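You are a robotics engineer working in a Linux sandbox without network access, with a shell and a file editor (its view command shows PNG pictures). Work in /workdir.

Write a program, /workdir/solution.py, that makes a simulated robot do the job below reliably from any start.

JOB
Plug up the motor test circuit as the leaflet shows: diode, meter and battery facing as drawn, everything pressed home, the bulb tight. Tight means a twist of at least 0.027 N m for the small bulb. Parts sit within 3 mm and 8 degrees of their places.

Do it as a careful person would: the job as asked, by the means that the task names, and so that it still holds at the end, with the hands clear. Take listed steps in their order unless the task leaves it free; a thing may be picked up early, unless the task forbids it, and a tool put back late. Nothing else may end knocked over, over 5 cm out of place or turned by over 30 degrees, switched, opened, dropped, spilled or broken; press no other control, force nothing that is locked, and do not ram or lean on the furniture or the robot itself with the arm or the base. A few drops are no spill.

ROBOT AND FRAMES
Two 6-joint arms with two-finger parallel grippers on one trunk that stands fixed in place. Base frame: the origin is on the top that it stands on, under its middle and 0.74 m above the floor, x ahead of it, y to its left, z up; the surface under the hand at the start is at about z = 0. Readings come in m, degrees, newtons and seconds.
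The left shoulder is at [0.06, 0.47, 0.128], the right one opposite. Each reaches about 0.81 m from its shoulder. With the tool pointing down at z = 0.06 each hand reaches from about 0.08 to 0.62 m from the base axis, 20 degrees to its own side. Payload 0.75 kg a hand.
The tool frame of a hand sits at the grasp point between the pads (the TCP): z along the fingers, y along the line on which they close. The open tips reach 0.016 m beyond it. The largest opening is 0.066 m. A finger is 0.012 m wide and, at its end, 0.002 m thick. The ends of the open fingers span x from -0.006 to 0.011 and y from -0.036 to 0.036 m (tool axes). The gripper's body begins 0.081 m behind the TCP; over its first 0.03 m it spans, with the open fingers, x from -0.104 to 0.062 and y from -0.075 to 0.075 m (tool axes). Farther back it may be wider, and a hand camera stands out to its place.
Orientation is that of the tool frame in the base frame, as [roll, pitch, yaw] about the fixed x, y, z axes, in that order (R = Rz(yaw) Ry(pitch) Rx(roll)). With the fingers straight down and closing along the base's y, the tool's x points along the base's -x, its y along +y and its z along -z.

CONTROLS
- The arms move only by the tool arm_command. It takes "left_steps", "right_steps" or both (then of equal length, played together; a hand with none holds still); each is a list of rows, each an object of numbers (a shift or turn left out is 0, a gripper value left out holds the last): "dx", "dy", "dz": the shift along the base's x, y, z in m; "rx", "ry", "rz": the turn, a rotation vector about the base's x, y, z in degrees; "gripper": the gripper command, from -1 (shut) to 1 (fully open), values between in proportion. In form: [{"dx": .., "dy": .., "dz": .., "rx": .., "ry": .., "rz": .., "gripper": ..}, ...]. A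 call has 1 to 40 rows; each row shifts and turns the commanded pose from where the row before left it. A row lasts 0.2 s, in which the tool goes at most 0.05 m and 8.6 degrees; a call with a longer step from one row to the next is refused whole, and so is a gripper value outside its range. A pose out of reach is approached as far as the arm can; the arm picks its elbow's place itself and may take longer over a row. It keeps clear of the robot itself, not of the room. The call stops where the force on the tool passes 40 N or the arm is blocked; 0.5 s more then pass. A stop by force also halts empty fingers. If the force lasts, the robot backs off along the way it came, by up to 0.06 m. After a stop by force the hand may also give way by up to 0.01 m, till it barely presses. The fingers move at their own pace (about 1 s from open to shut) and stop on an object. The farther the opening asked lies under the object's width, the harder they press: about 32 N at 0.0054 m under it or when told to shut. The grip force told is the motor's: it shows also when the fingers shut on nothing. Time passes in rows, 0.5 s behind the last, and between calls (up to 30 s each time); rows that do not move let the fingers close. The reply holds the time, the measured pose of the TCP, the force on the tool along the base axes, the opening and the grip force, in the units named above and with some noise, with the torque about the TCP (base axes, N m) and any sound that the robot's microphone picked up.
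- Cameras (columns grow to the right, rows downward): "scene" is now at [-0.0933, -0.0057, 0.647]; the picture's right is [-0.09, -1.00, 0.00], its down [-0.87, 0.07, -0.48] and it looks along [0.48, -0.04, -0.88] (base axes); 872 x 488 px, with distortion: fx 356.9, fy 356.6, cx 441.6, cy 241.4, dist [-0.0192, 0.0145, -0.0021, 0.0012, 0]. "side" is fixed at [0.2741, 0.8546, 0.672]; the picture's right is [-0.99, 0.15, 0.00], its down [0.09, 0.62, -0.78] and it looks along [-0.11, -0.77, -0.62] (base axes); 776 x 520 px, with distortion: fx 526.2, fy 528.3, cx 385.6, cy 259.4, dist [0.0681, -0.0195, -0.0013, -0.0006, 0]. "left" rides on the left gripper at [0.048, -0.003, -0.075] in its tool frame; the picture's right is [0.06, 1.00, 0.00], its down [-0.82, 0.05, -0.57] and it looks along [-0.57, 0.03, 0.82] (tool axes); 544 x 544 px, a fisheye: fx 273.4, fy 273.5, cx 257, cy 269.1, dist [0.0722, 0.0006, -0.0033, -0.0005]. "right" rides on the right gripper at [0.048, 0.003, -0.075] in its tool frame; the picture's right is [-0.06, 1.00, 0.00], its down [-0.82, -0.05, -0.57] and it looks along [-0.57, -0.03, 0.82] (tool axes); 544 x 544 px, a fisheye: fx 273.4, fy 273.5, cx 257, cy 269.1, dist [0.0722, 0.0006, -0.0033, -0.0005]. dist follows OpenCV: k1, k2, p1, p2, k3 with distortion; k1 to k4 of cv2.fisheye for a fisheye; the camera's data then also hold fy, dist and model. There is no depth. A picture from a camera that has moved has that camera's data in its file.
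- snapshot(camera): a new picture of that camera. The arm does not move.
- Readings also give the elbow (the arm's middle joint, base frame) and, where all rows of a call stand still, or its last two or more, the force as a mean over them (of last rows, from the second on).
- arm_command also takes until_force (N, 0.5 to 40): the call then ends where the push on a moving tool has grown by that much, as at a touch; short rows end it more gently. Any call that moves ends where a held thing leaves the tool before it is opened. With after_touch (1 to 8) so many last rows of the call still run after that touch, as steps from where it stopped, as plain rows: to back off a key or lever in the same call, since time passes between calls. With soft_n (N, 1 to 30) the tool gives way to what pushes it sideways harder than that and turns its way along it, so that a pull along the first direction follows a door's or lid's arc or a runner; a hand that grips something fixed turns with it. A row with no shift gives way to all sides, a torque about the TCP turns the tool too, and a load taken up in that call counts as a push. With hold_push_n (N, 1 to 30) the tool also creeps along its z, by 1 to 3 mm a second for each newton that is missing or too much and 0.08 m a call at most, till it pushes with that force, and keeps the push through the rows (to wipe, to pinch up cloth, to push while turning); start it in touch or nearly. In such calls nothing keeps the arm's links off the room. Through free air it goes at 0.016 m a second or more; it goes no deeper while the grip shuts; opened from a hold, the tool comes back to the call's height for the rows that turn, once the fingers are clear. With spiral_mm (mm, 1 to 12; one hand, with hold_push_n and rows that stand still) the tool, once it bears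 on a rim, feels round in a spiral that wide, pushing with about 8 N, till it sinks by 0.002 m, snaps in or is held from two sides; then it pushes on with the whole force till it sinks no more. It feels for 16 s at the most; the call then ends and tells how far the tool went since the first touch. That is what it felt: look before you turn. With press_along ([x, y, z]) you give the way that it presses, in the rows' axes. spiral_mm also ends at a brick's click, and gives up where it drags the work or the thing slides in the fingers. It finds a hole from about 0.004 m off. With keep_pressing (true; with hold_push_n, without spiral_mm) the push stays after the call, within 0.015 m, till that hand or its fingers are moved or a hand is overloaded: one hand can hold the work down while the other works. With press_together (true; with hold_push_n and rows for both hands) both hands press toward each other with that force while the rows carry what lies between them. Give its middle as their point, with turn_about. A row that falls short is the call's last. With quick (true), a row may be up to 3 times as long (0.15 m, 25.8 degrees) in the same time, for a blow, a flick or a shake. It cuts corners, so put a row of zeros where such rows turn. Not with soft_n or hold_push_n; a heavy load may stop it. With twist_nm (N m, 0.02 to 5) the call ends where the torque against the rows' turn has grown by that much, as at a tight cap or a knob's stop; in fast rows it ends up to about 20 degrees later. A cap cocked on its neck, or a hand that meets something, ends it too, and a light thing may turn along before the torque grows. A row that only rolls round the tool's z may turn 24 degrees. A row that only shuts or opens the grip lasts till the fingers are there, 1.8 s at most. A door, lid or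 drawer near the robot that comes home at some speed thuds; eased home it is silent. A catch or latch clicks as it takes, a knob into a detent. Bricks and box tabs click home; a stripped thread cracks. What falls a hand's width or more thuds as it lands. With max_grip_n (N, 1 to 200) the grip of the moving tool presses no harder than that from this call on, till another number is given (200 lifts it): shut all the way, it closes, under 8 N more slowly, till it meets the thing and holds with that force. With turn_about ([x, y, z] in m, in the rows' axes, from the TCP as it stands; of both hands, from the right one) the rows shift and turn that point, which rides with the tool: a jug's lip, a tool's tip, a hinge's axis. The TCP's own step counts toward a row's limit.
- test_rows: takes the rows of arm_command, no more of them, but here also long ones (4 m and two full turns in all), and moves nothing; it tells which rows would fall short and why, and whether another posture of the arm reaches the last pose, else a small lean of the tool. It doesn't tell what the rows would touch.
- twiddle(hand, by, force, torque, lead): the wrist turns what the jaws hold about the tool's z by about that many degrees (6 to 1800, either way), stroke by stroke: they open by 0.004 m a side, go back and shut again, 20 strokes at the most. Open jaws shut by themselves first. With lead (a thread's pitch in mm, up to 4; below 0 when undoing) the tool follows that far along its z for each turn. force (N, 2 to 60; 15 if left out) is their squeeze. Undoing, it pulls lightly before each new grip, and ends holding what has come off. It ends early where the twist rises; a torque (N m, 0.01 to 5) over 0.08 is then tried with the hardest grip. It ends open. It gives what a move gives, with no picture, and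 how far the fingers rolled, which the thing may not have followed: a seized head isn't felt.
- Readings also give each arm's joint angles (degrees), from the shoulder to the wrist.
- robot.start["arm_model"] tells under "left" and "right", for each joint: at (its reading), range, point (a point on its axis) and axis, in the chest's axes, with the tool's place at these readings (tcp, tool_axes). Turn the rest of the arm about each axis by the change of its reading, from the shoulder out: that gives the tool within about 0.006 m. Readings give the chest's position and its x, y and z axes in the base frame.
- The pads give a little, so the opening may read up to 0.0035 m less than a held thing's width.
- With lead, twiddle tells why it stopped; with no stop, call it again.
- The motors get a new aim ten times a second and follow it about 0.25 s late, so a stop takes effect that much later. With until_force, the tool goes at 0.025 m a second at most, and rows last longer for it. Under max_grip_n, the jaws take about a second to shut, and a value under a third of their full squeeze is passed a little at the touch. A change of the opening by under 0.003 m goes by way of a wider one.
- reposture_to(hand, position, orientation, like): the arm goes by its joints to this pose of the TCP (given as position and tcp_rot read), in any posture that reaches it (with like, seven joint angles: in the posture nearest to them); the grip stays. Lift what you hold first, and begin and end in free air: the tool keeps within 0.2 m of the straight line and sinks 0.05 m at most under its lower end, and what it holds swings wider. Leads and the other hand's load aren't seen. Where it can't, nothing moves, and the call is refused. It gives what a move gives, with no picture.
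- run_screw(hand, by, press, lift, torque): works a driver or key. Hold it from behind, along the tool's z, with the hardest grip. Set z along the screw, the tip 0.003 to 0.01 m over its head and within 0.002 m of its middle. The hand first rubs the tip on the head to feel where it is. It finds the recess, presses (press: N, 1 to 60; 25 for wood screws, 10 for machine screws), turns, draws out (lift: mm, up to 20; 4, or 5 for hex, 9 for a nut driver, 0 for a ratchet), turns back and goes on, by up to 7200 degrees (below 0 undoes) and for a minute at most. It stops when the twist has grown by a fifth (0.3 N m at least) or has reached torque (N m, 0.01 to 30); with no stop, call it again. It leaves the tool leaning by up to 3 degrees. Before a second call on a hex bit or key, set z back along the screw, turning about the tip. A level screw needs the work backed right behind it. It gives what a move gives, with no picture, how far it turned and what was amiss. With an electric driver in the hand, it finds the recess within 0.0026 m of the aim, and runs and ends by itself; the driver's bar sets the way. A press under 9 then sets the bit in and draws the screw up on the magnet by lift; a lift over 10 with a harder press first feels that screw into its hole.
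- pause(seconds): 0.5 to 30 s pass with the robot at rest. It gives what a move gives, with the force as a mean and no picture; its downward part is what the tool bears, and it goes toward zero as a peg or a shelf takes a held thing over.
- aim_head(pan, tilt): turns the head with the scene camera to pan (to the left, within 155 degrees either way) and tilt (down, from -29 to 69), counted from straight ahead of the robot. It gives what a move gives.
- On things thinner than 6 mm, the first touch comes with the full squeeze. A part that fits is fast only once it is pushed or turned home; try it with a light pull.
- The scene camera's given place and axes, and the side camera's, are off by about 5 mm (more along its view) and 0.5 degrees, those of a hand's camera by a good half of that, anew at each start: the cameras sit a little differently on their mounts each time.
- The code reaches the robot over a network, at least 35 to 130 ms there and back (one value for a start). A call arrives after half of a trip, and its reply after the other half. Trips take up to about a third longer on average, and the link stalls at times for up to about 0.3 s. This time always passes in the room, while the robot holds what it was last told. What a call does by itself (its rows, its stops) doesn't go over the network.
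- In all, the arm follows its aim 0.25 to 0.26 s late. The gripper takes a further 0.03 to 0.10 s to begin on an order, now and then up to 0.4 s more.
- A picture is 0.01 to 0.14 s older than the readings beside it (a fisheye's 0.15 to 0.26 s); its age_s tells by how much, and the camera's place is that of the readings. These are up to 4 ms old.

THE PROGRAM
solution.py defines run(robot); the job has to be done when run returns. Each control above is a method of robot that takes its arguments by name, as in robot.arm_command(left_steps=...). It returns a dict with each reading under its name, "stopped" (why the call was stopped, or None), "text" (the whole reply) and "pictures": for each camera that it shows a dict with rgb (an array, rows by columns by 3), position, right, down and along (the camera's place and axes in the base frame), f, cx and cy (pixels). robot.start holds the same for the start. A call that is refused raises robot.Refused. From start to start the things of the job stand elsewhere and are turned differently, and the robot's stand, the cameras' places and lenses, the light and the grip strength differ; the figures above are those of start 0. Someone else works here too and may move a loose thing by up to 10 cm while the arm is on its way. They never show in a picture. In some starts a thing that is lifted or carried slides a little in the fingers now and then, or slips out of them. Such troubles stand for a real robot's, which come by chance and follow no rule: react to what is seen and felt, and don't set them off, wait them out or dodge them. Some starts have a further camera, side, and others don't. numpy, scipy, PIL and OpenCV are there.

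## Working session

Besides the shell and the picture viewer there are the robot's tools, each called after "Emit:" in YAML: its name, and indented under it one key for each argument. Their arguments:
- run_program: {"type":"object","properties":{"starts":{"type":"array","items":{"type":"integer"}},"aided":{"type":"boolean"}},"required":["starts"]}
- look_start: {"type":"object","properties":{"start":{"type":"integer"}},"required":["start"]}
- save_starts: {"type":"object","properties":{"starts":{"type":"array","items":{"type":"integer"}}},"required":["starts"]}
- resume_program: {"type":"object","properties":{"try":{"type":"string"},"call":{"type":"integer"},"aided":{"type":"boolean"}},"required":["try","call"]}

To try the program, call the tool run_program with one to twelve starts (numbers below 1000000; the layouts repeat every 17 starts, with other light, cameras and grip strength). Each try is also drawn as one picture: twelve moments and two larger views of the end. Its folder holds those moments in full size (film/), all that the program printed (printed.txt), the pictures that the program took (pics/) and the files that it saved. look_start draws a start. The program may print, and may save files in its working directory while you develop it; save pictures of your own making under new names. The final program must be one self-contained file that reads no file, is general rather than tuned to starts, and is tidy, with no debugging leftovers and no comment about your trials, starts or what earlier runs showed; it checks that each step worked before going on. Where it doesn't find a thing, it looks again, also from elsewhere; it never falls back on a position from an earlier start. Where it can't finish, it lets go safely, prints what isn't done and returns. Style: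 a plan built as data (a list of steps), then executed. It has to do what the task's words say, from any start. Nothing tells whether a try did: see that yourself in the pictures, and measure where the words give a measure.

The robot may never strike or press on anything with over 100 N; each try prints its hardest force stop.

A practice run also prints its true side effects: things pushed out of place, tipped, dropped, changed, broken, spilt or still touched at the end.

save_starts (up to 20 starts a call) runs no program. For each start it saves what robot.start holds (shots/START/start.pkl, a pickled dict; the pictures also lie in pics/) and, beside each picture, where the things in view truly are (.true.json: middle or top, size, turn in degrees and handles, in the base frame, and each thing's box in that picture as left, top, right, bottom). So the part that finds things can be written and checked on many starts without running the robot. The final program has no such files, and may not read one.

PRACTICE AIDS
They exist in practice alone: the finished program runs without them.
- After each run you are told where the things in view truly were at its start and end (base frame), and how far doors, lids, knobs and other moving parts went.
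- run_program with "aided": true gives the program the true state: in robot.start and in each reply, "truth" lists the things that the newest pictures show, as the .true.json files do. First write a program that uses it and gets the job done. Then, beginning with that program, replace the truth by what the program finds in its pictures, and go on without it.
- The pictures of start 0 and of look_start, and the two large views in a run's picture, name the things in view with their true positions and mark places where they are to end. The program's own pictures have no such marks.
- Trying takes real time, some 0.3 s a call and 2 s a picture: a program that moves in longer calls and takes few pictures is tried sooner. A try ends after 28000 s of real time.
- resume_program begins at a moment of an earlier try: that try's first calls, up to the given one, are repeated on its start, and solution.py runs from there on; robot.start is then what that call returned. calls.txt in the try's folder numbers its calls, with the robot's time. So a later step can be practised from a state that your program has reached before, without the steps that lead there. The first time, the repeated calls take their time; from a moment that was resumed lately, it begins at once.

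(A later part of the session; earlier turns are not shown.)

```bash
cd /workdir/dev; cat src/58_survey* src/60_space* src/70_grasp*
```

```text
# ---------------------------------------------------------------- finding parts

class Survey:
    """Pictures of the table laid flat on it and blended, to pick out the spots that have a part's colour."""
    PITCH = 2 * MM

    def __init__(self, views):
        self.views = views
        self.points = level_grid(-0.02 * X, 0.3, 0.58, self.PITCH)
        shape = self.points.shape[:2]
        floors = np.max([top * (FIXTURE.gaps(self.points[::2, ::2] + (top - MM) * Z) < 0) for top in (12 * MM, BOARD_TOP)], 0)
        self.points[..., 2] = cv2.blur(cv2.resize(floors, shape[::-1]), (5, 5)) + 14 * MM
        total, weights = np.zeros(self.points.shape), np.zeros(shape)
        for view in views:
            sight = view.eye - self.points
            sharpness = view.focus[0] * sight[..., 2] ** 2 / np.linalg.norm(sight, axis=-1) ** 3
            weight = view.grid_shows(self.points, 4) * sharpness ** 3
            total += weight[..., None] * view.colours(self.points)
            weights += weight
        self.seen = weights > 0
        self.tone = tones(total / (weights[..., None] + 1))
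        self.usual = commonness(self.tone, self.seen)

    def spots(self, kind):
        """Points that look like the part from afar, each with a score, the likeliest first."""
        odds = colour_odds(self.tone, self.usual, kind.colour)
        odds = cv2.GaussianBlur(np.float32(np.maximum(odds + 1, 0) * self.seen), (0, 0), 1)
        filled = cv2.morphologyEx(odds, cv2.MORPH_CLOSE, np.ones((5, 5)))
        span = round((2 * kind.body.radius + 25 * MM) / self.PITCH)
        large = np.maximum(*[cv2.morphologyEx(filled, cv2.MORPH_OPEN, np.ones(bar)) for bar in ((1, span), (span, 1))])
        scores = cv2.GaussianBlur(np.maximum(odds - large, 0), (0, 0), 0.3 * kind.girth / self.PITCH)
        peaks = (scores >= cv2.dilate(scores, np.ones((11, 11)))) & (scores > 0.05)
        order = np.argsort(-scores[peaks])
        return self.points[peaks][order], scores[peaks][order]

    def likeness(self, kind, point):
        """How well the two best views of a point agree with the part lying there."""
        views = [view for view in self.views if view.shows(level_grid(point, 0.015, 0.015, 0.015)[::2, ::2].reshape(-1, 3)).all()]
        views.sort(key=lambda view: np.linalg.norm(view.eye - point) / view.focus[0] / unit(view.eye - point)[2] ** 0.5)
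        patches = [Patch(view, point, kind.reach) for view in views[:2]]
        return resting_poses(kind, patches, point, np.arange(-12, 13, 3) * MM)[2].max() if patches else 0.0

    def leads(self, kind, taken):
        """The points outside the taken solid at which the part may lie, and a score for each."""
        points, scores = self.spots(kind)
        free = np.minimum(taken.gaps(points), taken.gaps(points * [1, 1, 0] + 4 * MM * Z)) > 4 * MM
        free &= scores > 0.15 * scores[free].max(initial=0)
        return [(point, self.likeness(kind, point) + 25 * score) for point, score in zip(points[free][:20], scores[free])]


# ---------------------------------------------------------------- getting about

# No loose part reaches above this level; the hands travel over it.
CLUTTER = Body(box(3000, 3000, -100, 66))
DOWN = about(Y, np.pi)


@dataclass(eq=False)
class Part:
    """A part and its pose: on the bench or, while it is held, in the tool's frame.

    With it go the views that it was measured in and the log odds that it does not face the other way.
    """
    kind: Kind
    place: np.ndarray
    views: list = field(default_factory=list)
    sureness: float = 0.0

    @property
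    def core(self):
        return apply(self.place, self.kind.core)

    @property
    def solid(self):
        return self.kind.body.at(self.place)


def parking(arm):
    return arm.base @ shift([0.27, -0.5 * arm.side, 0.28]) @ DOWN


class Space:
    """What stands on the bench, and ways for the arms that keep clear of it."""

    def __init__(self, rig, stand):
        self.rig = rig
        self.furniture = joined([BACKDROP, STANDS.at(stand)])
        self.loose, self.seated = [], []
        self.dice = np.random.default_rng(0)

    def obstacles(self, without=()):
        return joined([FIXTURE, self.furniture, *[p.solid for p in self.loose + self.seated if p not in without]])

    def taken(self):
        """The room that is known to be taken up by something other than the bench."""
        return joined([self.furniture, *[part.solid for part in self.loose + self.seated]])

    def lying(self, kind):
        return [part for part in self.loose if part.kind is kind]

    def skyline(self):
        return joined([CLUTTER, self.furniture, *[part.solid for part in self.seated]])

    def raised(self, arm, q):
        """These joint angles, or those that lift the hand straight up out of the clutter."""
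        lift = CLUTTER.corners[:, 2].max() + 22 * MM - arm.cloud(q)[:, 2].min()
        return arm.joints_for(shift(lift * Z) @ arm.tool_at(q)) if lift > 5 * MM else q

    def way(self, arm, goal):
        """Joint angles through which the arm gets to the goal, or None."""
        other = self.rig.other(arm)
        hazards = ((self.skyline(), 15 * MM), (other.solid(other.q), 45 * MM))
        last = arm.joints_for(goal)
        start, end = self.raised(arm, arm.q), self.raised(arm, last)

        def pinch(corners):
            """By how much a way lacks the berth due to the hazards; less is due near its ends."""
            cloud = arm.cloud(np.vstack([np.linspace(a, b, 14) for a, b in zip(corners, corners[1:])]))
            gone = np.r_[0, np.cumsum(np.linalg.norm(np.diff(cloud, axis=0), axis=-1).max(1))]
            lack = 0
            for solid, berth in hazards:
                gaps = np.array([solid.near(points.mean(0), 0.45).gaps(points).min() for points in cloud])
                ends = np.minimum(gaps[0] + 0.1 * gone, gaps[-1] + 0.1 * (gone[-1] - gone))
                lack = max(lack, np.max(np.minimum(berth, ends - 2 * MM) - gaps) * 15 * MM / berth)
            return lack

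        detours = self.dice.normal(size=(60, 6)) * np.linspace(0.05, 0.6, 60)[:, None] * [1, 0.6, 0.6, 1, 0.6, 1]
        middles = [[]] + [[arm.joints_for(shift(lift * Z) @ arm.tool_at(q)) for q in (start, end)] for lift in (0.04, 0.09)]
        least, best = 7 * MM, None
        for middle in middles + [[q] for q in np.clip((start + end) / 2 + detours, LOWEST, HIGHEST)]:
            if least > 0 and all(np.all((q >= LOWEST) & (q <= HIGHEST)) for q in middle):
                lack = pinch([start, *middle, end])
                if lack < least:
                    least, best = lack, [arm.q, start, *middle, end, last]
        return best and [b for a, b in zip(best, best[1:]) if b is not a]

    def travel(self, arm, goal):
        other = self.rig.other(arm)
        if not other.load and min(arm.side * (other.tool - tool)[1, 3] for tool in (arm.tool, goal)) < 0.3:
            self.park(other)
        corners = self.way(arm, goal)
        if not corners:
            raise Setback(f"no free way for the {arm.hand} arm")
        self.rig.follow(arm, corners)

    def park(self, arm):
        corners = self.way(arm, parking(arm)) if distance(arm.tool, parking(arm)) > 0.05 else None
        if corners:
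            self.rig.follow(arm, corners)

    def viewpoints(self, arm, point):
        """Two tool poses, soon reached, from which the hand's camera sees the point from different sides."""
        leans = [np.eye(4), *about(X, [-0.3, 0.3]), *about(Y, [-0.5, -0.3, 0.25, 0.45])]
        tools = shift(point) @ products(about(Z, np.arange(12) * 30 * DEG), DOWN, leans, shift([-0.005, 0, -0.075]))
        lowest = apply(tools, finger_cloud(WIDEST)[::8])[..., 2].min(1)
        tools = shift(np.maximum(0.086 - lowest, 0)[:, None] * Z) @ tools
        obstacles = joined([self.furniture, *[part.solid for part in self.seated]])
        q = arm.joints_for(tools)
        eyes = (tools @ arm.eye)[:, :3, 3]
        hidden = [joined([FIXTURE, obstacles]).hits(eye, point[None], 4 * MM).min() < 0.85 for eye in eyes]
        costs = arm.strain(tools) + 2.0 * np.array(hidden) + 1.5 * (1 - unit(eyes - point)[:, 2])
        costs[obstacles.gaps(apply(tools, hand_cloud(WIDEST)[::4])).min(1) < 18 * MM] = np.inf
        apart = np.arccos(np.clip(unit(eyes - point) @ unit(eyes - point).T, -1, 1))
        total = (costs + 0.15 * np.abs(q - arm.q).max(1))[:, None] + costs + 0.3 * np.abs(q[:, None] - q).max(2) \
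            + 6 * np.maximum(36 * DEG - apart, 0)
        i, j = np.unravel_index(total.argmin(), total.shape)
        return total[i, j], [tools[i], tools[j]]

    def free_spot(self, arm, attitude):
        """A pose with this lean of the tool, over a level and empty spot that both arms can reach, and the spot's height."""
        grid, obstacles = level_grid(-0.06 * X, 0.2, 0.35, 5 * MM), self.obstacles()
        free = [np.array([obstacles.gaps(row + z * MM * Z) > 0 for row in grid]) for z in (6, 16, 26)]
        on_mat = np.array([FIXTURE.gaps(row + 6 * MM * Z) < 0 for row in grid])
        room = np.max([cv2.distanceTransform(np.uint8(floor & free[1] & free[2]), cv2.DIST_L2, 5) * 5 * MM
                       for floor in (free[0], on_mat)], 0)
        grid[..., 2] = 12 * MM * on_mat
        costs = np.linalg.norm(grid - apply(arm.base, 0.19 * X), axis=-1) / 0.15 + np.maximum(55 * MM - room, 0) / (8 * MM)
        best = np.argsort(costs, axis=None)[:60]
        tools = products(shift(grid.reshape(-1, 3)[best] + 0.1 * Z), about(Z, np.arange(8) * 45 * DEG), pose(attitude[:3, :3]))
        lows = shift(-0.08 * Z) @ tools
        costs = np.repeat(costs.ravel()[best], 8) + arm.strain(tools) + arm.strain(lows) \
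            + tightness(self.furniture.gaps(apply(lows, PALM.cloud[::3])).min(1), 10 * MM, 30 * MM)
        return tools[costs.argmin()], tools[costs.argmin(), 2, 3] - 0.1


# ---------------------------------------------------------------- grasps and routes

PAD = lattice(np.arange(-8, 18.1, 1.0), [0], np.arange(-10, 15.6, 1.5)) * MM
PAD_DEPTH = -np.max((PAD + 0.2 * MM * Y) @ FINGERS[1].normals[:6].T - FINGERS[1].levels[:6], 1, initial=-1,
                    where=np.abs(FINGERS[1].normals[:6, 1]) < 0.5)
PAD, PAD_DEPTH = PAD[PAD_DEPTH > 0], PAD_DEPTH[PAD_DEPTH > 0]
PASS_COST = 2.0
PASS_GAPE = 5 * MM
LEAST_SPLAY = 55 * DEG


@dataclass(eq=False)
class Grasp:
    """The tool's pose in the part's frame, the width held, the middle of the contact and a cost."""
    tool: np.ndarray
    width: float
    contact: np.ndarray
    cost: float = 0.0


@dataclass(eq=False)
class Hold:
    """An arm's grasp on a part in a given pose, and how far each finger opens from the part there."""
    arm: Arm
    grasp: Grasp
    place: np.ndarray
    gape: float = PASS_GAPE
    cost: float = 0.0

    @property
    def tool(self):
        return self.place @ self.grasp.tool

    @property
    def worth(self):
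        return self.cost + self.grasp.cost

    @property
    def opening(self):
        return min(self.grasp.width + 2 * self.gape, WIDEST)


def piece_grasps(kind, piece, closing):
    """The grasps that close on one piece of a part along one direction."""
    solid = Body(piece)
    width = np.ptp(solid.corners @ closing)
    sideways = np.sum(np.abs(solid.normals @ closing) > 0.99) and np.ptp(solid.corners[:, 0]) > 20 * MM
    offsets = lattice([-5, 0, 5] if sideways else [0], [0], [-7.5, -5, -2.5, 0, 3]) * MM - (TIP - 6 * MM * Z)
    offsets[:, 0] *= kind.symmetry > 0
    facing = pose(axes_from(-Z if abs(closing[2]) < 0.5 else Y, closing), solid.middle)
    tools = products(facing, about(Y, np.arange(24) * 15 * DEG), about(Z, [0, np.pi]), shift(offsets))
    touching = np.maximum(*[solid.gaps(apply(tools, PAD + side * (width / 2 - 0.4 * MM) * Y)) for side in (-1, 1)]) < 0
    others = [Body(other).cloud[::3] for other in kind.body.pieces if other is not piece and np.ptp(other.rings[..., 2]) > MM]
    gaps = np.ones(len(tools))
    for opening in (width, width + 2 * PASS_GAPE) if others else ():
        gaps = np.minimum(gaps, finger_solid(opening).gaps(apply(inverse(tools), np.vstack(others))).min(1))
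    grasps = []
    for tool, touches, gap in zip(tools, touching, gaps):
        if touches.any() and PAD_DEPTH[touches].max() > 3 * MM and gap > 1.4 * MM:
            middle = PAD[touches].mean(0)
            spread = np.linalg.norm(PAD[touches] - middle, axis=1).mean()
            cost = 2 * max(1 - PAD_DEPTH[touches].max() / (7 * MM), 0) + max(1 - spread / (5.5 * MM), 0) \
                + np.linalg.norm(apply(tool, middle) - kind.core) / (30 * MM) + 0.5 * max(1 - gap / (4 * MM), 0)
            grasps.append(Grasp(tool, width, apply(tool, middle), cost + 0.5 * abs(closing[2])))
    return grasps


def hub_grasps():
    """The grasps of the propeller: from above, on what its hub stands out over the blades."""
    tools = products(shift(6.5 * MM * Z), about(Z, np.arange(30, 360, 60) * DEG), DOWN, shift(-TIP * [0.8, 0, 1]))
    return [Grasp(tool, 11.5 * MM, 7.5 * MM * Z) for tool in tools]


def presses_of(kind):
    """The poses of the tool, given as grasps, in which both fingertips bear on the part's shoulders."""
    span, height = np.multiply(SHOULDERS[kind], MM)
    tools = products(shift(height * Z), about(Z, [np.pi / 2, -np.pi / 2]), DOWN, about(Y, np.arange(-2, 3) * 12 * DEG), shift(-TIP))
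    return [Grasp(tool, span, height * Z) for tool in tools]


@cache
def grasps_of(kind):
    if kind is PROPELLER:
        return hub_grasps()
    closings = [X, Y, Z] if kind.symmetry else list(about(Z, np.arange(6) * 30 * DEG)[:, :3, 0])
    stout = [piece for piece in kind.body.pieces if np.ptp(piece.rings, axis=(0, 1)).min() > 8 * MM]
    return [grasp for piece in stout for closing in closings for grasp in piece_grasps(kind, piece, closing)]


def tightness(gaps, least, ample):
    """A cost that is nil for ample gaps, grows as they narrow and is infinite under the least."""
    return np.where(gaps < least, np.inf, 2.5 * np.clip((ample - gaps) / (ample - least), 0, 1) ** 2)


def bench_holds(arms, grasps, places, obstacles, most_lean=50 * DEG):
    """The holds, cheapest first, with which a part can be taken from or left at one of the places."""
    obstacles = obstacles.near(places[0][:3, 3], 0.25)
    close = obstacles.near(places[0][:3, 3], 0.1)
    gapes = np.array([0, 2.5, 4, 6.5]) * MM
    holds, known = [], {}

    def room(tool, width):
        """How tight it is for the hand in this pose, and how far its fingers can gape."""
        cost = tightness(obstacles.gaps(apply(tool, PALM.cloud[::3])).min(), 5 * MM, 20 * MM)
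        if np.isinf(cost) or close.gaps(apply(tool, FINGERS[1].corners + width / 2 * Y)).min() < 0:
            return np.inf, 0
        gaps = np.minimum.accumulate([close.gaps(apply(tool, finger_cloud(width + 2 * gape))).min() for gape in gapes])
        costs = tightness(gaps[1:], 1.2 * MM, 5 * MM) + [1.0, 0.3, 0]
        return cost + costs.min(), gapes[1 + costs.argmin()]

    for place in places:
        tools = place @ np.array([grasp.tool for grasp in grasps])
        upright = np.flatnonzero(-tools[:, 2, 2] > np.cos(most_lean))
        tools = tools[upright]
        strains = [np.max([arm.strain(t) for t in (tools, shift(0.04 * Z) @ tools, tools @ shift(-0.045 * Z))], 0) for arm in arms]
        for i in np.flatnonzero(np.isfinite(strains).any(0)):
            grasp, tool = grasps[upright[i]], tools[i]
            key = tuple(np.round(np.r_[tool[:3].ravel(), grasp.width], 4))
            cost, gape = known[key] = known.get(key) or room(tool, grasp.width)
            cost += 1.2 * (np.arccos(min(-tool[2, 2], 1)) / (45 * DEG)) ** 2
            holds += [Hold(arm, grasp, place, gape, cost + strain[i]) for arm, strain in zip(arms, strains)]
    return sorted((hold for hold in holds if np.isfinite(hold.cost)), key=lambda hold: hold.worth)


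def passing_costs(grasp, others):
    """How tight it is for a hand with this grasp and a hand with each of the others on the same part."""
    relative = inverse(grasp.tool) @ np.array([other.tool for other in others])
    widths = np.array([other.width for other in others])
    gaps = np.where(relative[:, 2, 2] < np.cos(LEAST_SPLAY), 1.0, -1.0)
    for width in set(widths):
        for extra, points in ((0, 9), (2 * PASS_GAPE, 2), (0, 2)):
            these = (widths == width) & (gaps > 2 * MM)
            for own, other, matrices in ((grasp.width, width, relative[these]), (width, grasp.width, inverse(relative[these]))):
                cloud = np.vstack([finger_cloud(other + extra)[::points], PALM.cloud[::3 * points]])
                found = hand_solid(own + extra).gaps(apply(matrices, cloud))
                found[:, -len(PALM.cloud[::3 * points]):] -= 4 * MM
                gaps[these] = np.minimum(gaps[these], found.min(1, initial=1))
    return tightness(gaps, 2 * MM, 7 * MM)


MEETINGS = products(shift(lattice([-0.06, -0.01], [0], [0.19, 0.25])), about(Z, np.arange(-2, 3) * 18 * DEG),
                    about(X, np.arange(-2, 3) * 18 * DEG), about(Y, np.arange(24) * 15 * DEG))


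def meeting(giver, held, taker, taken, skyline):
    """The cost and the part's pose of the best place for passing it from one grasp to the other."""
    left, right = (held, taken) if giver.hand == "left" else (taken, held)
    across = right.tool[:3, 2] - left.tool[:3, 2]
    frame = pose(axes_from(across, left.tool[:3, 2] + 0.01 * left.tool[:3, 0]), held.contact) @ about(X, np.pi / 2)
    places = MEETINGS @ inverse(frame)
    costs = np.zeros(len(places))
    for arm, grasp in ((giver, held), (taker, taken)):
        tools = places @ grasp.tool
        costs += np.maximum(arm.strain(tools), arm.strain(tools @ shift(-0.07 * Z)))
        costs += 0.25 * (1 + tools[:, 2, 2]) + 0.04 * np.abs(arm.joints_for(tools)[:, 3:]).sum(1)
    for i in np.argsort(costs)[:40]:
        tools = [places[i] @ grasp.tool @ shift(-back * Z) for grasp in (held, taken) for back in (0, 0.07)]
        if np.isfinite(costs[i]) and skyline.gaps(apply(np.array(tools), hand_cloud(WIDEST)[::4])).min() > 15 * MM:
            return costs[i], places[i]
    return np.inf, None


def varied(holds, count):
    """The cheapest of the holds, with those that are much like a cheaper one set back."""
    ups = np.array([hold.grasp.tool[2, :3] for hold in holds[:1500]])
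    widths = np.array([hold.grasp.width for hold in holds[:1500]])
    alike_ones = np.tril((ups @ ups.T > np.cos(10 * DEG)) & (np.abs(widths[:, None] - widths) < MM), -1).sum(1)
    return [holds[i] for i in np.argsort([hold.worth for hold in holds[:1500]] + 0.5 * np.sqrt(alike_ones))[:count]]


def single_passes(firsts, lasts):
    """Chains with one pass, each given as its cost, its start, the grasps taken over and its end."""
    lasts = list({hold.grasp: hold for hold in lasts[::-1]}.values())[::-1]
    for a in varied(firsts, 24):
        facing = [b for b in lasts if a.grasp.tool[:3, 2] @ b.grasp.tool[:3, 2] < np.cos(LEAST_SPLAY)][:150]
        if facing:
            costs = passing_costs(a.grasp, [b.grasp for b in facing]) + [b.worth for b in facing]
            yield from ((a.worth + PASS_COST + costs[i], a, [facing[i].grasp], facing[i]) for i in np.argsort(costs)[:2])


def double_passes(kind, firsts, lasts):
    """Chains in which the other hand holds the part while the first takes a new grasp."""
    middles = sorted(grasps_of(kind), key=lambda grasp: grasp.cost)[:700]
    firsts, lasts = varied(firsts, 6), varied(lasts, 6)
    tight = {hold: passing_costs(hold.grasp, middles) for hold in firsts + lasts}
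    for a, b in itertools.product(firsts, lasts):
        costs = tight[a] + tight[b] + [grasp.cost for grasp in middles]
        yield a.worth + b.worth + 2 * PASS_COST + costs.min(), a, [middles[costs.argmin()], b.grasp], b


def cheapest_route(kind, arms, starts, ends, skyline):
    """Holds that take a part from one of the starts to one of the ends, passing it twice at the most.

    The first is the start and the last the end; those between are where the other hand takes over.
    """
    finishes = {(hold.arm, hold.grasp): hold for hold in ends[::-1]}
    routes = [(a.worth + finishes[a.arm, a.grasp].cost, [a, finishes[a.arm, a.grasp]])
              for a in starts if (a.arm, a.grasp) in finishes] + [(np.inf, None)]
    for passes in (1, 2):
        chains, best = [], min(cost for cost, _ in routes)
        for arm in arms:
            firsts = [a for a in starts if a.arm is arm]
            lasts = [b for b in ends if (b.arm is arm) == (passes == 2)]
            if firsts and lasts and firsts[0].worth + lasts[0].worth + passes * (PASS_COST + 0.5) < best:
                chains += single_passes(firsts, lasts) if passes == 1 else double_passes(kind, firsts, lasts)
        for cost, start, grasps, end in sorted((c for c in chains if c[0] < best), key=lambda chain: chain[0])[:14]:
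            route = [start]
            for grasp in grasps:
                giver = route[-1].arm
                taker = arms[giver is arms[0]]
                more, place = meeting(giver, route[-1].grasp, taker, grasp, skyline)
                route.append(Hold(taker, grasp, place))
                cost += more
            if np.isfinite(cost):
                routes.append((cost, route + [end]))
    return min(routes, key=lambda route: route[0])
```

```bash
cd /workdir/dev; cat src/75_scout* src/80_job* src/90_plan*
```

```text
# ---------------------------------------------------------------- looking about

# For the left hand: the tool's place in mm, and its turns about x, y and z in degrees.
BOARD_VIEWS = [(20, 80, 160, 0, 0, 0), (-20, 70, 130, 0, 0, -80), (0, 50, 130, 0, 0, -150),
               (-30, 40, 150, -50, 0, -90), (-20, 110, 140, 10, -25, -30), (30, 110, 140, 0, 25, 0)]
TABLE_VIEWS = [(80, 250, 170, 0, 0, 0), (80, 400, 170, 0, 0, 0), (-80, 360, 170, 0, 0, 0),
               (-100, 180, 170, 0, 0, 0), (-150, 110, 170, 0, 15, -60)]
HEAD_AIMS = [(0, 62), (20, 55), (-20, 55), (0, 45)]


def believable(fit, doubt=0):
    return fit.score > 30 and fit.score + 250 * fit.share > 225 + doubt


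def squared_up(kind, place):
    """The same pose, but for a round part with its x axis level, and for the propeller with its blades' top side up."""
    if kind is PROPELLER and place[2, 2] < 0:
        return place @ shift(7.5 * MM * Z) @ about(X, np.pi)
    return place if kind.symmetry else place @ about(Z, np.arctan2(-place[2, 0], place[2, 1]))


class Scout:
    """Calibrates the arms on the board, finds the loose parts and measures how they lie."""

    def __init__(self, rig):
        self.rig, self.survey = rig, None
        self.duds = []
        for arm in rig.arms:
            rig.follow(arm, [arm.joints_for(parking(arm))])
        benches = (find_board(self.head_view(*aim)) for aim in HEAD_AIMS)
        bench = next((bench for bench in benches if bench is not None), None)
        if bench is None:
            raise Setback("the board is not to be seen")
        self.stand = inverse(bench)
        self.space = Space(rig, self.stand)
        calibrations = [Calibration(arm, self.stand) for arm in rig.arms]
        self.survey = Survey([view for c in calibrations for view in self.calibrate(c)] + [self.overview()])

    def head_view(self, pan, tilt):
        """A view from the head, with the camera's pose in the robot's base frame."""
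        self.rig.call("aim_head", pan=pan, tilt=tilt)
        picture = self.rig.robot.snapshot(camera="scene")["pictures"]["scene"]
        return View(picture, given_camera(picture), [200] * 3, slack=8 * MM)

    def overview(self):
        view = self.head_view(*HEAD_AIMS[0])
        view.camera, view.blockers = self.stand @ view.camera, [arm.solid(arm.q) for arm in self.rig.arms]
        view.white = np.float32(np.median(board_white(view), 0))
        return view

    def tour(self, arm, stops, offset=0 * Z):
        """Gives a view from each of the stops that the arm can get to."""
        for x, y, z, roll, pitch, yaw in stops:
            tool = shift(np.array([x, -arm.side * y, z]) * MM + offset) @ about(X, -arm.side * roll * DEG) \
                @ about(Y, pitch * DEG) @ about(Z, -arm.side * yaw * DEG) @ DOWN
            if np.isfinite(arm.strain(tool)) and self.space.way(arm, tool):
                self.space.travel(arm, tool)
                yield self.rig.look(arm, slack=2 * MM)

    def calibrate(self, calibration):
        """Calibrates an arm on the board's sockets; gives the views that it took of the board and the table."""
        arm, views = calibration.arm, []
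        for view in self.tour(arm, BOARD_VIEWS):
            view, points, pixels = registered(roughly_registered(view), (8 * MM, 4 * MM, 1.5 * MM), 30 * WOBBLE)
            if len(points) >= 6:
                calibration.add(arm.q, view, points, pixels)
                views.append(view)
        if len(views) < 3:
            raise Setback(f"the {arm.hand} camera does not make out the board")
        arm.white = np.median(np.vstack([board_white(view) for view in views]), 0)
        for view in views:
            view.white = np.float32(arm.white)
        calibration.add(None, placed(views[0], arm.eye), *spot_fingertips(arm, views))
        for view in self.tour(arm, TABLE_VIEWS):
            view, points, pixels = registered(view, (5 * MM, 1.5 * MM), 6 * WOBBLE)
            if len(points) >= 4:
                calibration.add(arm.q, view, points, pixels)
            views.append(view)
        self.space.park(arm)
        return views

    def look_round(self, offset):
        """Surveys the whole table anew, from stops that are shifted by the offset."""
        views = []
        for arm in self.rig.arms:
            self.rig.spread(arm, WIDEST)
            views += self.tour(arm, BOARD_VIEWS[:1] + TABLE_VIEWS, offset)
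            self.space.park(arm)
        self.survey = Survey(views + [self.overview()])

    def close_views(self, point):
        """Two close views of a point, by the arm that is best placed for it."""
        (cost, tools), arm = min(((self.space.viewpoints(arm, point), arm) for arm in self.rig.arms), key=lambda o: o[0][0])
        if not np.isfinite(cost):
            raise Setback("no camera can be brought near")
        self.rig.spread(arm, WIDEST)
        views = []
        for tool in tools:
            self.space.travel(arm, tool)
            views.append(self.rig.look(arm))
        return views

    def inspect(self, kind, point, views):
        """Notes the part of this kind, or of its colour, that the views show near the point."""
        fit, kind = max(((search_pose(k, views, point), k) for k in KINDS if k.colour == kind.colour), key=lambda o: o[0].score)
        part = Part(kind, squared_up(kind, fit.place), views)
        if believable(fit, self.doubt(part.core)) and self.space.taken().gaps(part.core) > 0:
            self.space.loose.append(part)
        else:
            self.duds.append(point)

    def doubt(self, point):
        """How much speaks against a spot for having let one down before."""
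        return 25 * min(sum(np.linalg.norm(point - dud) < 15 * MM for dud in self.duds), 3)

    def follow_leads(self, kind, count, survey, most):
        """Inspects the likeliest spots of a survey until so many loose parts of the kind are known."""
        leads = survey.leads(kind, self.space.taken()) if len(self.space.lying(kind)) < count else []
        leads.sort(key=lambda lead: self.doubt(lead[0]) - lead[1])
        for point, _ in leads[:count + most]:
            if len(self.space.lying(kind)) < count and self.space.taken().gaps(point) > 4 * MM:
                try:
                    self.inspect(kind, point, self.close_views(point))
                except Setback:
                    self.duds.append(point)

    def find(self, kind, count, last_seen):
        """Sees to it that so many loose parts of the kind are known: looks where one was last seen, then all round."""
        if len(self.space.lying(kind)) < count and last_seen is not None:
            point = last_seen * [1, 1, 0] + (max(floors_near(last_seen)) + 12 * MM) * Z
            with suppress(Setback):
                views = self.close_views(point)
                self.inspect(kind, point, views)
                self.follow_leads(kind, count, Survey(views), 0)
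        for offset in (0 * Z, [-0.04, 0.03, -0.02], [0.02, -0.05, 0.02]):
            if len(self.space.lying(kind)) < count:
                self.look_round(np.array(offset))
                self.follow_leads(kind, count, self.survey, 3)


# ---------------------------------------------------------------- handling

HALF_TURN = about(Z, np.pi)


def differ(a, b, most_shift, most_turn):
    return distance(a, b) > most_shift or angle(a, b) > most_turn


class Worker:
    """Picks up parts, passes them from hand to hand and sets them in their places."""

    def __init__(self, rig, scout):
        self.rig, self.scout, self.space = rig, scout, scout.space
        self.astray = None

    @property
    def holder(self):
        return next((arm for arm in self.rig.arms if arm.load), None)

    def carry_out(self, step):
        for _ in range(ATTEMPTS):
            try:
                return step.action(self, step)
            except Setback as setback:
                print(f"{step.kind.name}: {setback}")
                self.take_stock()
        raise Setback(f"the {step.kind.name} could not be dealt with")

    def take_stock(self):
        """Notes a part that has slipped out of the fingers."""
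        arm = self.holder
        if arm and arm.opening < 0.5 * arm.grasp.width:
            self.astray, arm.load = (arm.load.kind, arm.tool[:3, 3]), None

    @contextmanager
    def reaching(self, arm):
        """Takes the hand back to where it is now if anything goes wrong, with open fingers unless it has a load."""
        tool, opening = arm.tool, arm.opening
        try:
            yield
        except Setback:
            self.take_stock()
            if not arm.load:
                self.rig.spread(arm, max(opening, arm.opening + 6 * MM))
            self.rig.glide(arm, tool)
            raise

    def sight_board(self, arm, slack):
        """A view by this hand, put right by the landmarks in it; and the pose that turns bench poses into the arm's own."""
        view = self.rig.look(arm, slack)
        if view.eye[2] < 0.25:
            view, _, _ = registered(view, (3 * MM, 1.5 * MM), 2 * WOBBLE)
        return view, arm.tool @ arm.eye @ inverse(view.camera)

    # ------------------------------------------------------------ taking

    def fetch(self, step, ends):
        """Picks up a part for the step; gives the rest of its route."""
        near = step.seats[0, :3, 3]
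        if self.astray:
            (kind, near), self.astray = self.astray, None
            self.scout.find(kind, len(self.space.lying(kind)) + 1, near)
        self.scout.find(step.kind, 1, None)
        parts = sorted(self.space.lying(step.kind), key=lambda part: np.linalg.norm(part.core - near))
        if not parts:
            raise Setback("it is not to be found")
        for part in parts:
            _, route = cheapest_route(part.kind, self.rig.arms, self.starts(part), ends, self.space.skyline())
            if route:
                self.pick(part, route[0])
                return route[1:]
        self.make_room(parts[0])
        raise Setback("there was no way to its place from where it lay")

    def starts(self, part):
        return bench_holds(self.rig.arms, grasps_of(part.kind), [part.place], self.space.obstacles([part]))

    def make_room(self, wanted):
        """Moves the part, or else a neighbour that is in the way of the fingers, to where both arms can get at it."""
        for part in sorted(self.space.loose, key=lambda part: np.linalg.norm(part.core - wanted.core)):
            starts = self.starts(part) if np.linalg.norm(part.core - wanted.core) < 0.07 else None
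            if starts:
                self.pick(part, starts[0])
                self.check_load(starts[0].arm, self.rig.look(starts[0].arm, 0.15 * MM))
                return self.lay_down(starts[0].arm, part.place @ inverse(starts[0].arm.load.place))
        self.space.loose.remove(wanted)
        self.astray = wanted.kind, wanted.core

    def pick(self, part, hold):
        arm, rig = hold.arm, self.rig
        self.space.travel(arm, hold.tool @ shift(-45 * MM * Z))
        rig.spread(arm, hold.opening)
        self.space.loose.remove(part)
        self.astray = part.kind, part.core
        view = rig.look(arm, 0.2 * MM)
        firm = firmness(np.eye(4), (3, 3, 0.7), (1, 1, 3))
        fit = refit(part.kind, [view], part.place, firm)
        if not believable(fit, -25) or differ(fit.place, part.place, 4 * MM, 8 * DEG):
            self.scout.duds.append(part.core)
            raise Setback("it is not where it was")
        for earlier in part.views:
            earlier.slack = 1.2 * MM
        part.place = hold.place = refit(part.kind, [*part.views, view], part.place, firm).place
        with self.reaching(arm):
            rig.approach(arm, hold.tool, hold.tool[:3, 2])
            self.shut_on(arm, hold.grasp, part)
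        self.astray = None
        rig.glide(arm, shift(45 * MM * Z) @ arm.tool, 10 * MM)

    def shut_on(self, arm, grasp, part):
        """Shuts the fingers on a part whose pose is known, and takes it as the load if it is between them."""
        self.rig.shut(arm, part.kind.squeeze)
        if not grasp.width - 4.5 * MM < arm.opening < grasp.width + 2.5 * MM:
            raise Setback("the fingers missed it")
        place = inverse(arm.tool) @ part.place
        across = place[:3, :3] @ grasp.tool[:3, 1]
        contact = apply(place, grasp.contact)
        place = shift(contact * [1, 0, 1]) @ pose(turn(np.cross(across, Y))) @ shift(-contact) @ place
        arm.load, arm.grasp = Part(part.kind, place, sureness=part.sureness), grasp

    def check_load(self, arm, view):
        """Measures how the part lies in the hand and which way it faces; lays it down if it is not made out."""
        load, tool = arm.load, view.camera @ inverse(arm.eye)
        fit = search_grip(load.kind, view, tool, tool @ load.place)
        if load.kind.symmetry == 1:
            other = refit(load.kind, [view], fit.place @ HALF_TURN, firmness(tool, (3, 1, 3), (2, 8, 2)))
            load.sureness += fit.score - other.score
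            if load.sureness < 0:
                fit, load.sureness = other, -load.sureness
        if not believable(fit, -25) or abs(arm.opening - arm.grasp.width) > 4.5 * MM:
            self.lay_down(arm)
            raise Setback("it is not in the hand as it was")
        load.place = inverse(tool) @ fit.place

    def lay_down(self, arm, attitude=DOWN):
        """Lays what the hand holds on a free spot, with the tool leaning as in the given pose."""
        self.take_stock()
        if arm.load:
            tool, floor = self.space.free_spot(arm, attitude)
            self.space.travel(arm, tool)
            drop = apply(arm.tool @ arm.load.place, arm.load.kind.body.corners)[:, 2].min() - floor
            self.rig.glide(arm, shift((12 * MM - min(drop, 80 * MM)) * Z) @ arm.tool)
            self.rig.bear_down(arm, 2)
            self.astray = arm.load.kind, arm.tool[:3, 3]
            self.let_go(arm, arm.opening + 12 * MM)

    def let_go(self, arm, opening, back=55 * MM):
        arm.load = None
        self.rig.spread(arm, opening)
        self.rig.glide(arm, arm.tool @ shift(-back * Z))

    # ------------------------------------------------------------ carrying

    def set_in(self, step):
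        """Fetches a part, takes it along its route and sets it in place; plans anew whenever it has slid."""
        ends = step.holds(self.rig.arms, grasps_of(step.kind), self.space)
        route = None if self.holder else self.fetch(step, ends)
        for _ in range(12):
            arm = self.holder
            view, bias = self.sight_board(arm, 0.15 * MM)
            self.check_load(arm, view)
            if not route or differ(inverse(arm.load.place), arm.grasp.tool, 3 * MM, 6 * DEG):
                route = self.route_onward(arm, step, ends)
            lift = step.stroke + 22 * MM if len(route) == 1 else 0
            tool = shift(lift * Z) @ route[0].place @ inverse(arm.load.place)
            if differ(arm.tool, tool, 20 * MM, 8 * DEG):
                self.space.travel(arm, tool)
            elif len(route) > 1:
                self.pass_over(arm, route.pop(0), view)
            else:
                return self.insert(step, route[0], bias)
        raise Setback("it does not stay put in the fingers")

    def route_onward(self, arm, step, ends):
        """The cheapest route for the part as it now lies in the hand; lays it down if there is none."""
        tool = inverse(arm.load.place)
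        arm.grasp = Grasp(tool, arm.grasp.width, apply(tool @ inverse(arm.grasp.tool), arm.grasp.contact))
        start = Hold(arm, arm.grasp, arm.tool @ arm.load.place)
        direct = step.holds([arm], [arm.grasp], self.space) if arm.load.kind is step.kind else []
        for hold in direct:
            hold.cost += 0.1 * np.abs(arm.joints_for(hold.tool) - arm.q).max()
        route = arm.load.kind is step.kind and cheapest_route(step.kind, self.rig.arms, [start], direct + ends, self.space.skyline())[1]
        if not route:
            self.lay_down(arm)
            raise Setback("no way to its place from this grasp")
        return route[1:]

    def pass_over(self, giver, hold, own):
        """Hands the part over, with the view of it that the giver has just taken."""
        taker, rig, load = hold.arm, self.rig, giver.load
        self.space.travel(taker, giver.tool @ load.place @ hold.grasp.tool @ shift(-55 * MM * Z))
        rig.spread(taker, hold.opening)
        own.slack = 2 * MM
        place = own.camera @ inverse(giver.eye) @ load.place
        with self.reaching(taker):
            for stages, within in (((25 * MM,), 4 * MM), ((10 * MM, 3 * MM, 0), 1.1 * MM)):
                fit = refit(load.kind, [own, rig.look(taker, 0.2 * MM)], place, firmness(place, [2.5] * 3, [1] * 3))
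                if not believable(fit, -25):
                    raise Setback(f"the {taker.hand} camera does not see it")
                goal = fit.place @ hold.grasp.tool
                rig.approach(taker, goal, goal[:3, 2], stages, within)
            self.shut_on(taker, hold.grasp, Part(load.kind, fit.place, sureness=load.sureness))
        self.let_go(giver, giver.grasp.width + 2 * PASS_GAPE, 70 * MM)

    # ------------------------------------------------------------ setting in place

    def insert(self, step, hold, bias):
        """Feels the held part into its place, lets it go and checks it; presses it home if it has not snapped in."""
        arm, rig, snaps = hold.arm, self.rig, self.rig.snaps
        home = bias @ hold.place @ inverse(arm.load.place)
        with self.reaching(arm):
            rig.approach(arm, shift((step.stroke + 2 * MM) * Z) @ home, -Z)
            rig.bear_down(arm, step.push, [{"dx": 0}], spiral_mm=3)
            if rig.snaps == snaps and arm.tool[2, 3] - home[2, 3] > step.stroke - 3.5 * MM:
                raise Setback("it did not go in")
        part = Part(step.kind, hold.place, sureness=arm.load.sureness)
        self.astray = part.kind, part.core
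        self.let_go(arm, hold.opening)
        self.check_seat(part, self.sight_board(arm, 0.3 * MM)[0])
        if rig.snaps == snaps and step.kind in SHOULDERS:
            self.press_home(step)

    def check_seat(self, part, view):
        """Notes the part as seated if this view, or else two more, show it in its place and facing the right way."""
        if part in self.space.seated:
            self.space.seated.remove(part)
        self.astray = part.kind, part.core
        firm = firmness(part.place, (1, 1, 3), (3, 3, 3))
        for views in (lambda: [view], lambda: self.scout.close_views(part.core)):
            views = views()
            fit = refit(part.kind, views, part.place, firm)
            lead = fit.score - refit(part.kind, views, fit.place @ HALF_TURN, firm).score if part.kind.symmetry == 1 else 0
            if believable(fit) and lead + min(part.sureness, 20) >= 0 and not differ(fit.place, part.place, 6 * MM, 10 * DEG):
                self.space.seated.append(part)
                self.astray = None
                return
        raise Setback("it does not sit in its place")

    def seated_for(self, step):
        return next((part for part in self.space.seated
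                     if part.kind is step.kind and distance(part.place, step.seats[0]) < 8 * MM), None)

    def press_home(self, step):
        """Presses a seated part down with the fingertips."""
        part = self.seated_for(step)
        hold = bench_holds(self.rig.arms, presses_of(part.kind), [part.place], self.space.obstacles([part]))[0]
        arm = hold.arm
        self.space.travel(arm, shift(45 * MM * Z) @ hold.tool)
        self.rig.spread(arm, hold.grasp.width)
        _, bias = self.sight_board(arm, 0.3 * MM)
        with self.reaching(arm):
            self.rig.approach(arm, shift(7 * MM * Z) @ bias @ hold.tool, -Z, within=2 * MM)
            self.rig.bear_down(arm, 22)
        self.rig.glide(arm, shift(45 * MM * Z) @ arm.tool)

    def screw_tight(self, step):
        """Turns a seated bulb in long strokes until the twist has stopped one, and at once the next from a fresh grip."""
        if not self.seated_for(step):
            self.set_in(next(earlier for earlier in PLAN if earlier.kind is step.kind))
        part, rig = self.seated_for(step), self.rig
        tool = shift(step.seats[0, :3, 3] + (TIP[2] + 2 * MM) * Z) @ DOWN
        arm = min(rig.arms, key=lambda arm: arm.strain(tool))
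        tool = arm.tool_at(np.r_[arm.joints_for(tool)[:5], -arm.side * FULL_ROLL])
        width = np.ptp(part.kind.body.corners[:, 0])
        stopped_before = False
        for _ in range(8):
            self.space.travel(arm, shift(40 * MM * Z) @ tool)
            rig.spread(arm, width + 13 * MM)
            view, bias = self.sight_board(arm, 0.3 * MM)
            self.check_seat(part, view)
            with self.reaching(arm):
                rig.approach(arm, bias @ tool, -Z, (22 * MM, 10 * MM, 3 * MM, 0), 3.5 * MM)
                rig.shut(arm, part.kind.squeeze)
                turned, stopped = rig.wind(arm, step.twist)
            held = abs(arm.opening - width) < 3.5 * MM
            self.let_go(arm, width + 13 * MM, 40 * MM)
            if held and stopped and stopped_before and turned < 60 * DEG:
                return
            stopped_before = stopped
        raise Setback("it does not get tight")


# ---------------------------------------------------------------- the plan

ATTEMPTS = 9


@dataclass(eq=False)
class Step:
    """An action on a part over a socket; rows run from far to near and columns from left to right.

    The part ends at the level above the board, facing as given, a stroke below its first touch.
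    The push is in newtons and the twist in newton metres.
    """
    action: object
    kind: Kind
    row: int
    column: int
    facing: float = -90 * DEG
    level: float = 0.0
    stroke: float = 13.8 * MM
    push: float = 22
    twist: float = 0.0

    @property
    def seats(self):
        """All the poses in which the part is in its place."""
        count = 12 if self.level else self.kind.symmetry
        return shift(SOCKETS[self.row, self.column] + self.level * Z) @ about(Z, self.facing + np.arange(count) * 2 * np.pi / count)

    def holds(self, arms, grasps, space):
        return bench_holds(arms, grasps, self.seats, space.obstacles())


SET_IN, SCREW_TIGHT, PRESS_HOME = Worker.set_in, Worker.screw_tight, Worker.press_home
PLAN = [
    Step(SET_IN, LINK, 0, 3),
    Step(SET_IN, LINK, 1, 0),
    Step(SET_IN, LINK, 1, 3),
    Step(SET_IN, LINK, 2, 2),
    Step(SET_IN, DIODE, 0, 2, facing=90 * DEG),
    Step(SET_IN, RESISTOR, 1, 2),
    Step(SET_IN, METER, 0, 0),
    Step(SET_IN, HOLDER, 1, 1),
    Step(SET_IN, BULB, 1, 1, level=30 * MM, stroke=5.5 * MM, push=5),
    Step(SCREW_TIGHT, BULB, 1, 1, level=26 * MM, twist=0.06),
    Step(PRESS_HOME, HOLDER, 1, 1),
    Step(SET_IN, CONTROL, 2, 3),
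    Step(SET_IN, FUSE, 2, 1),
    Step(SET_IN, KNOB, 2, 3, level=21 * MM, stroke=11 * MM),
    Step(SET_IN, MOTOR, 0, 1),
    Step(SET_IN, PROPELLER, 0, 1, level=58 * MM, stroke=8 * MM, push=15),
    Step(SET_IN, BATTERY, 2, 0),
]


def run(robot):
    rig, worker, to_do = Rig(robot), None, list(PLAN)
    try:
        scout = Scout(rig)
        worker = Worker(rig, scout)
        for kind in KINDS:
            scout.follow_leads(kind, sum(step.kind is kind and step.action is SET_IN for step in PLAN), scout.survey, 2)
        while to_do:
            worker.carry_out(to_do[0])
            to_do.pop(0)
    except Setback as setback:
        print(f"Giving up: {setback}. Not done: {', '.join(step.kind.name for step in to_do)}.")
    try:
        for arm in rig.arms if worker else ():
            worker.lay_down(arm)
            worker.space.park(arm)
    except Setback as setback:
        print(f"The hands could not be taken clear: {setback}.")
```

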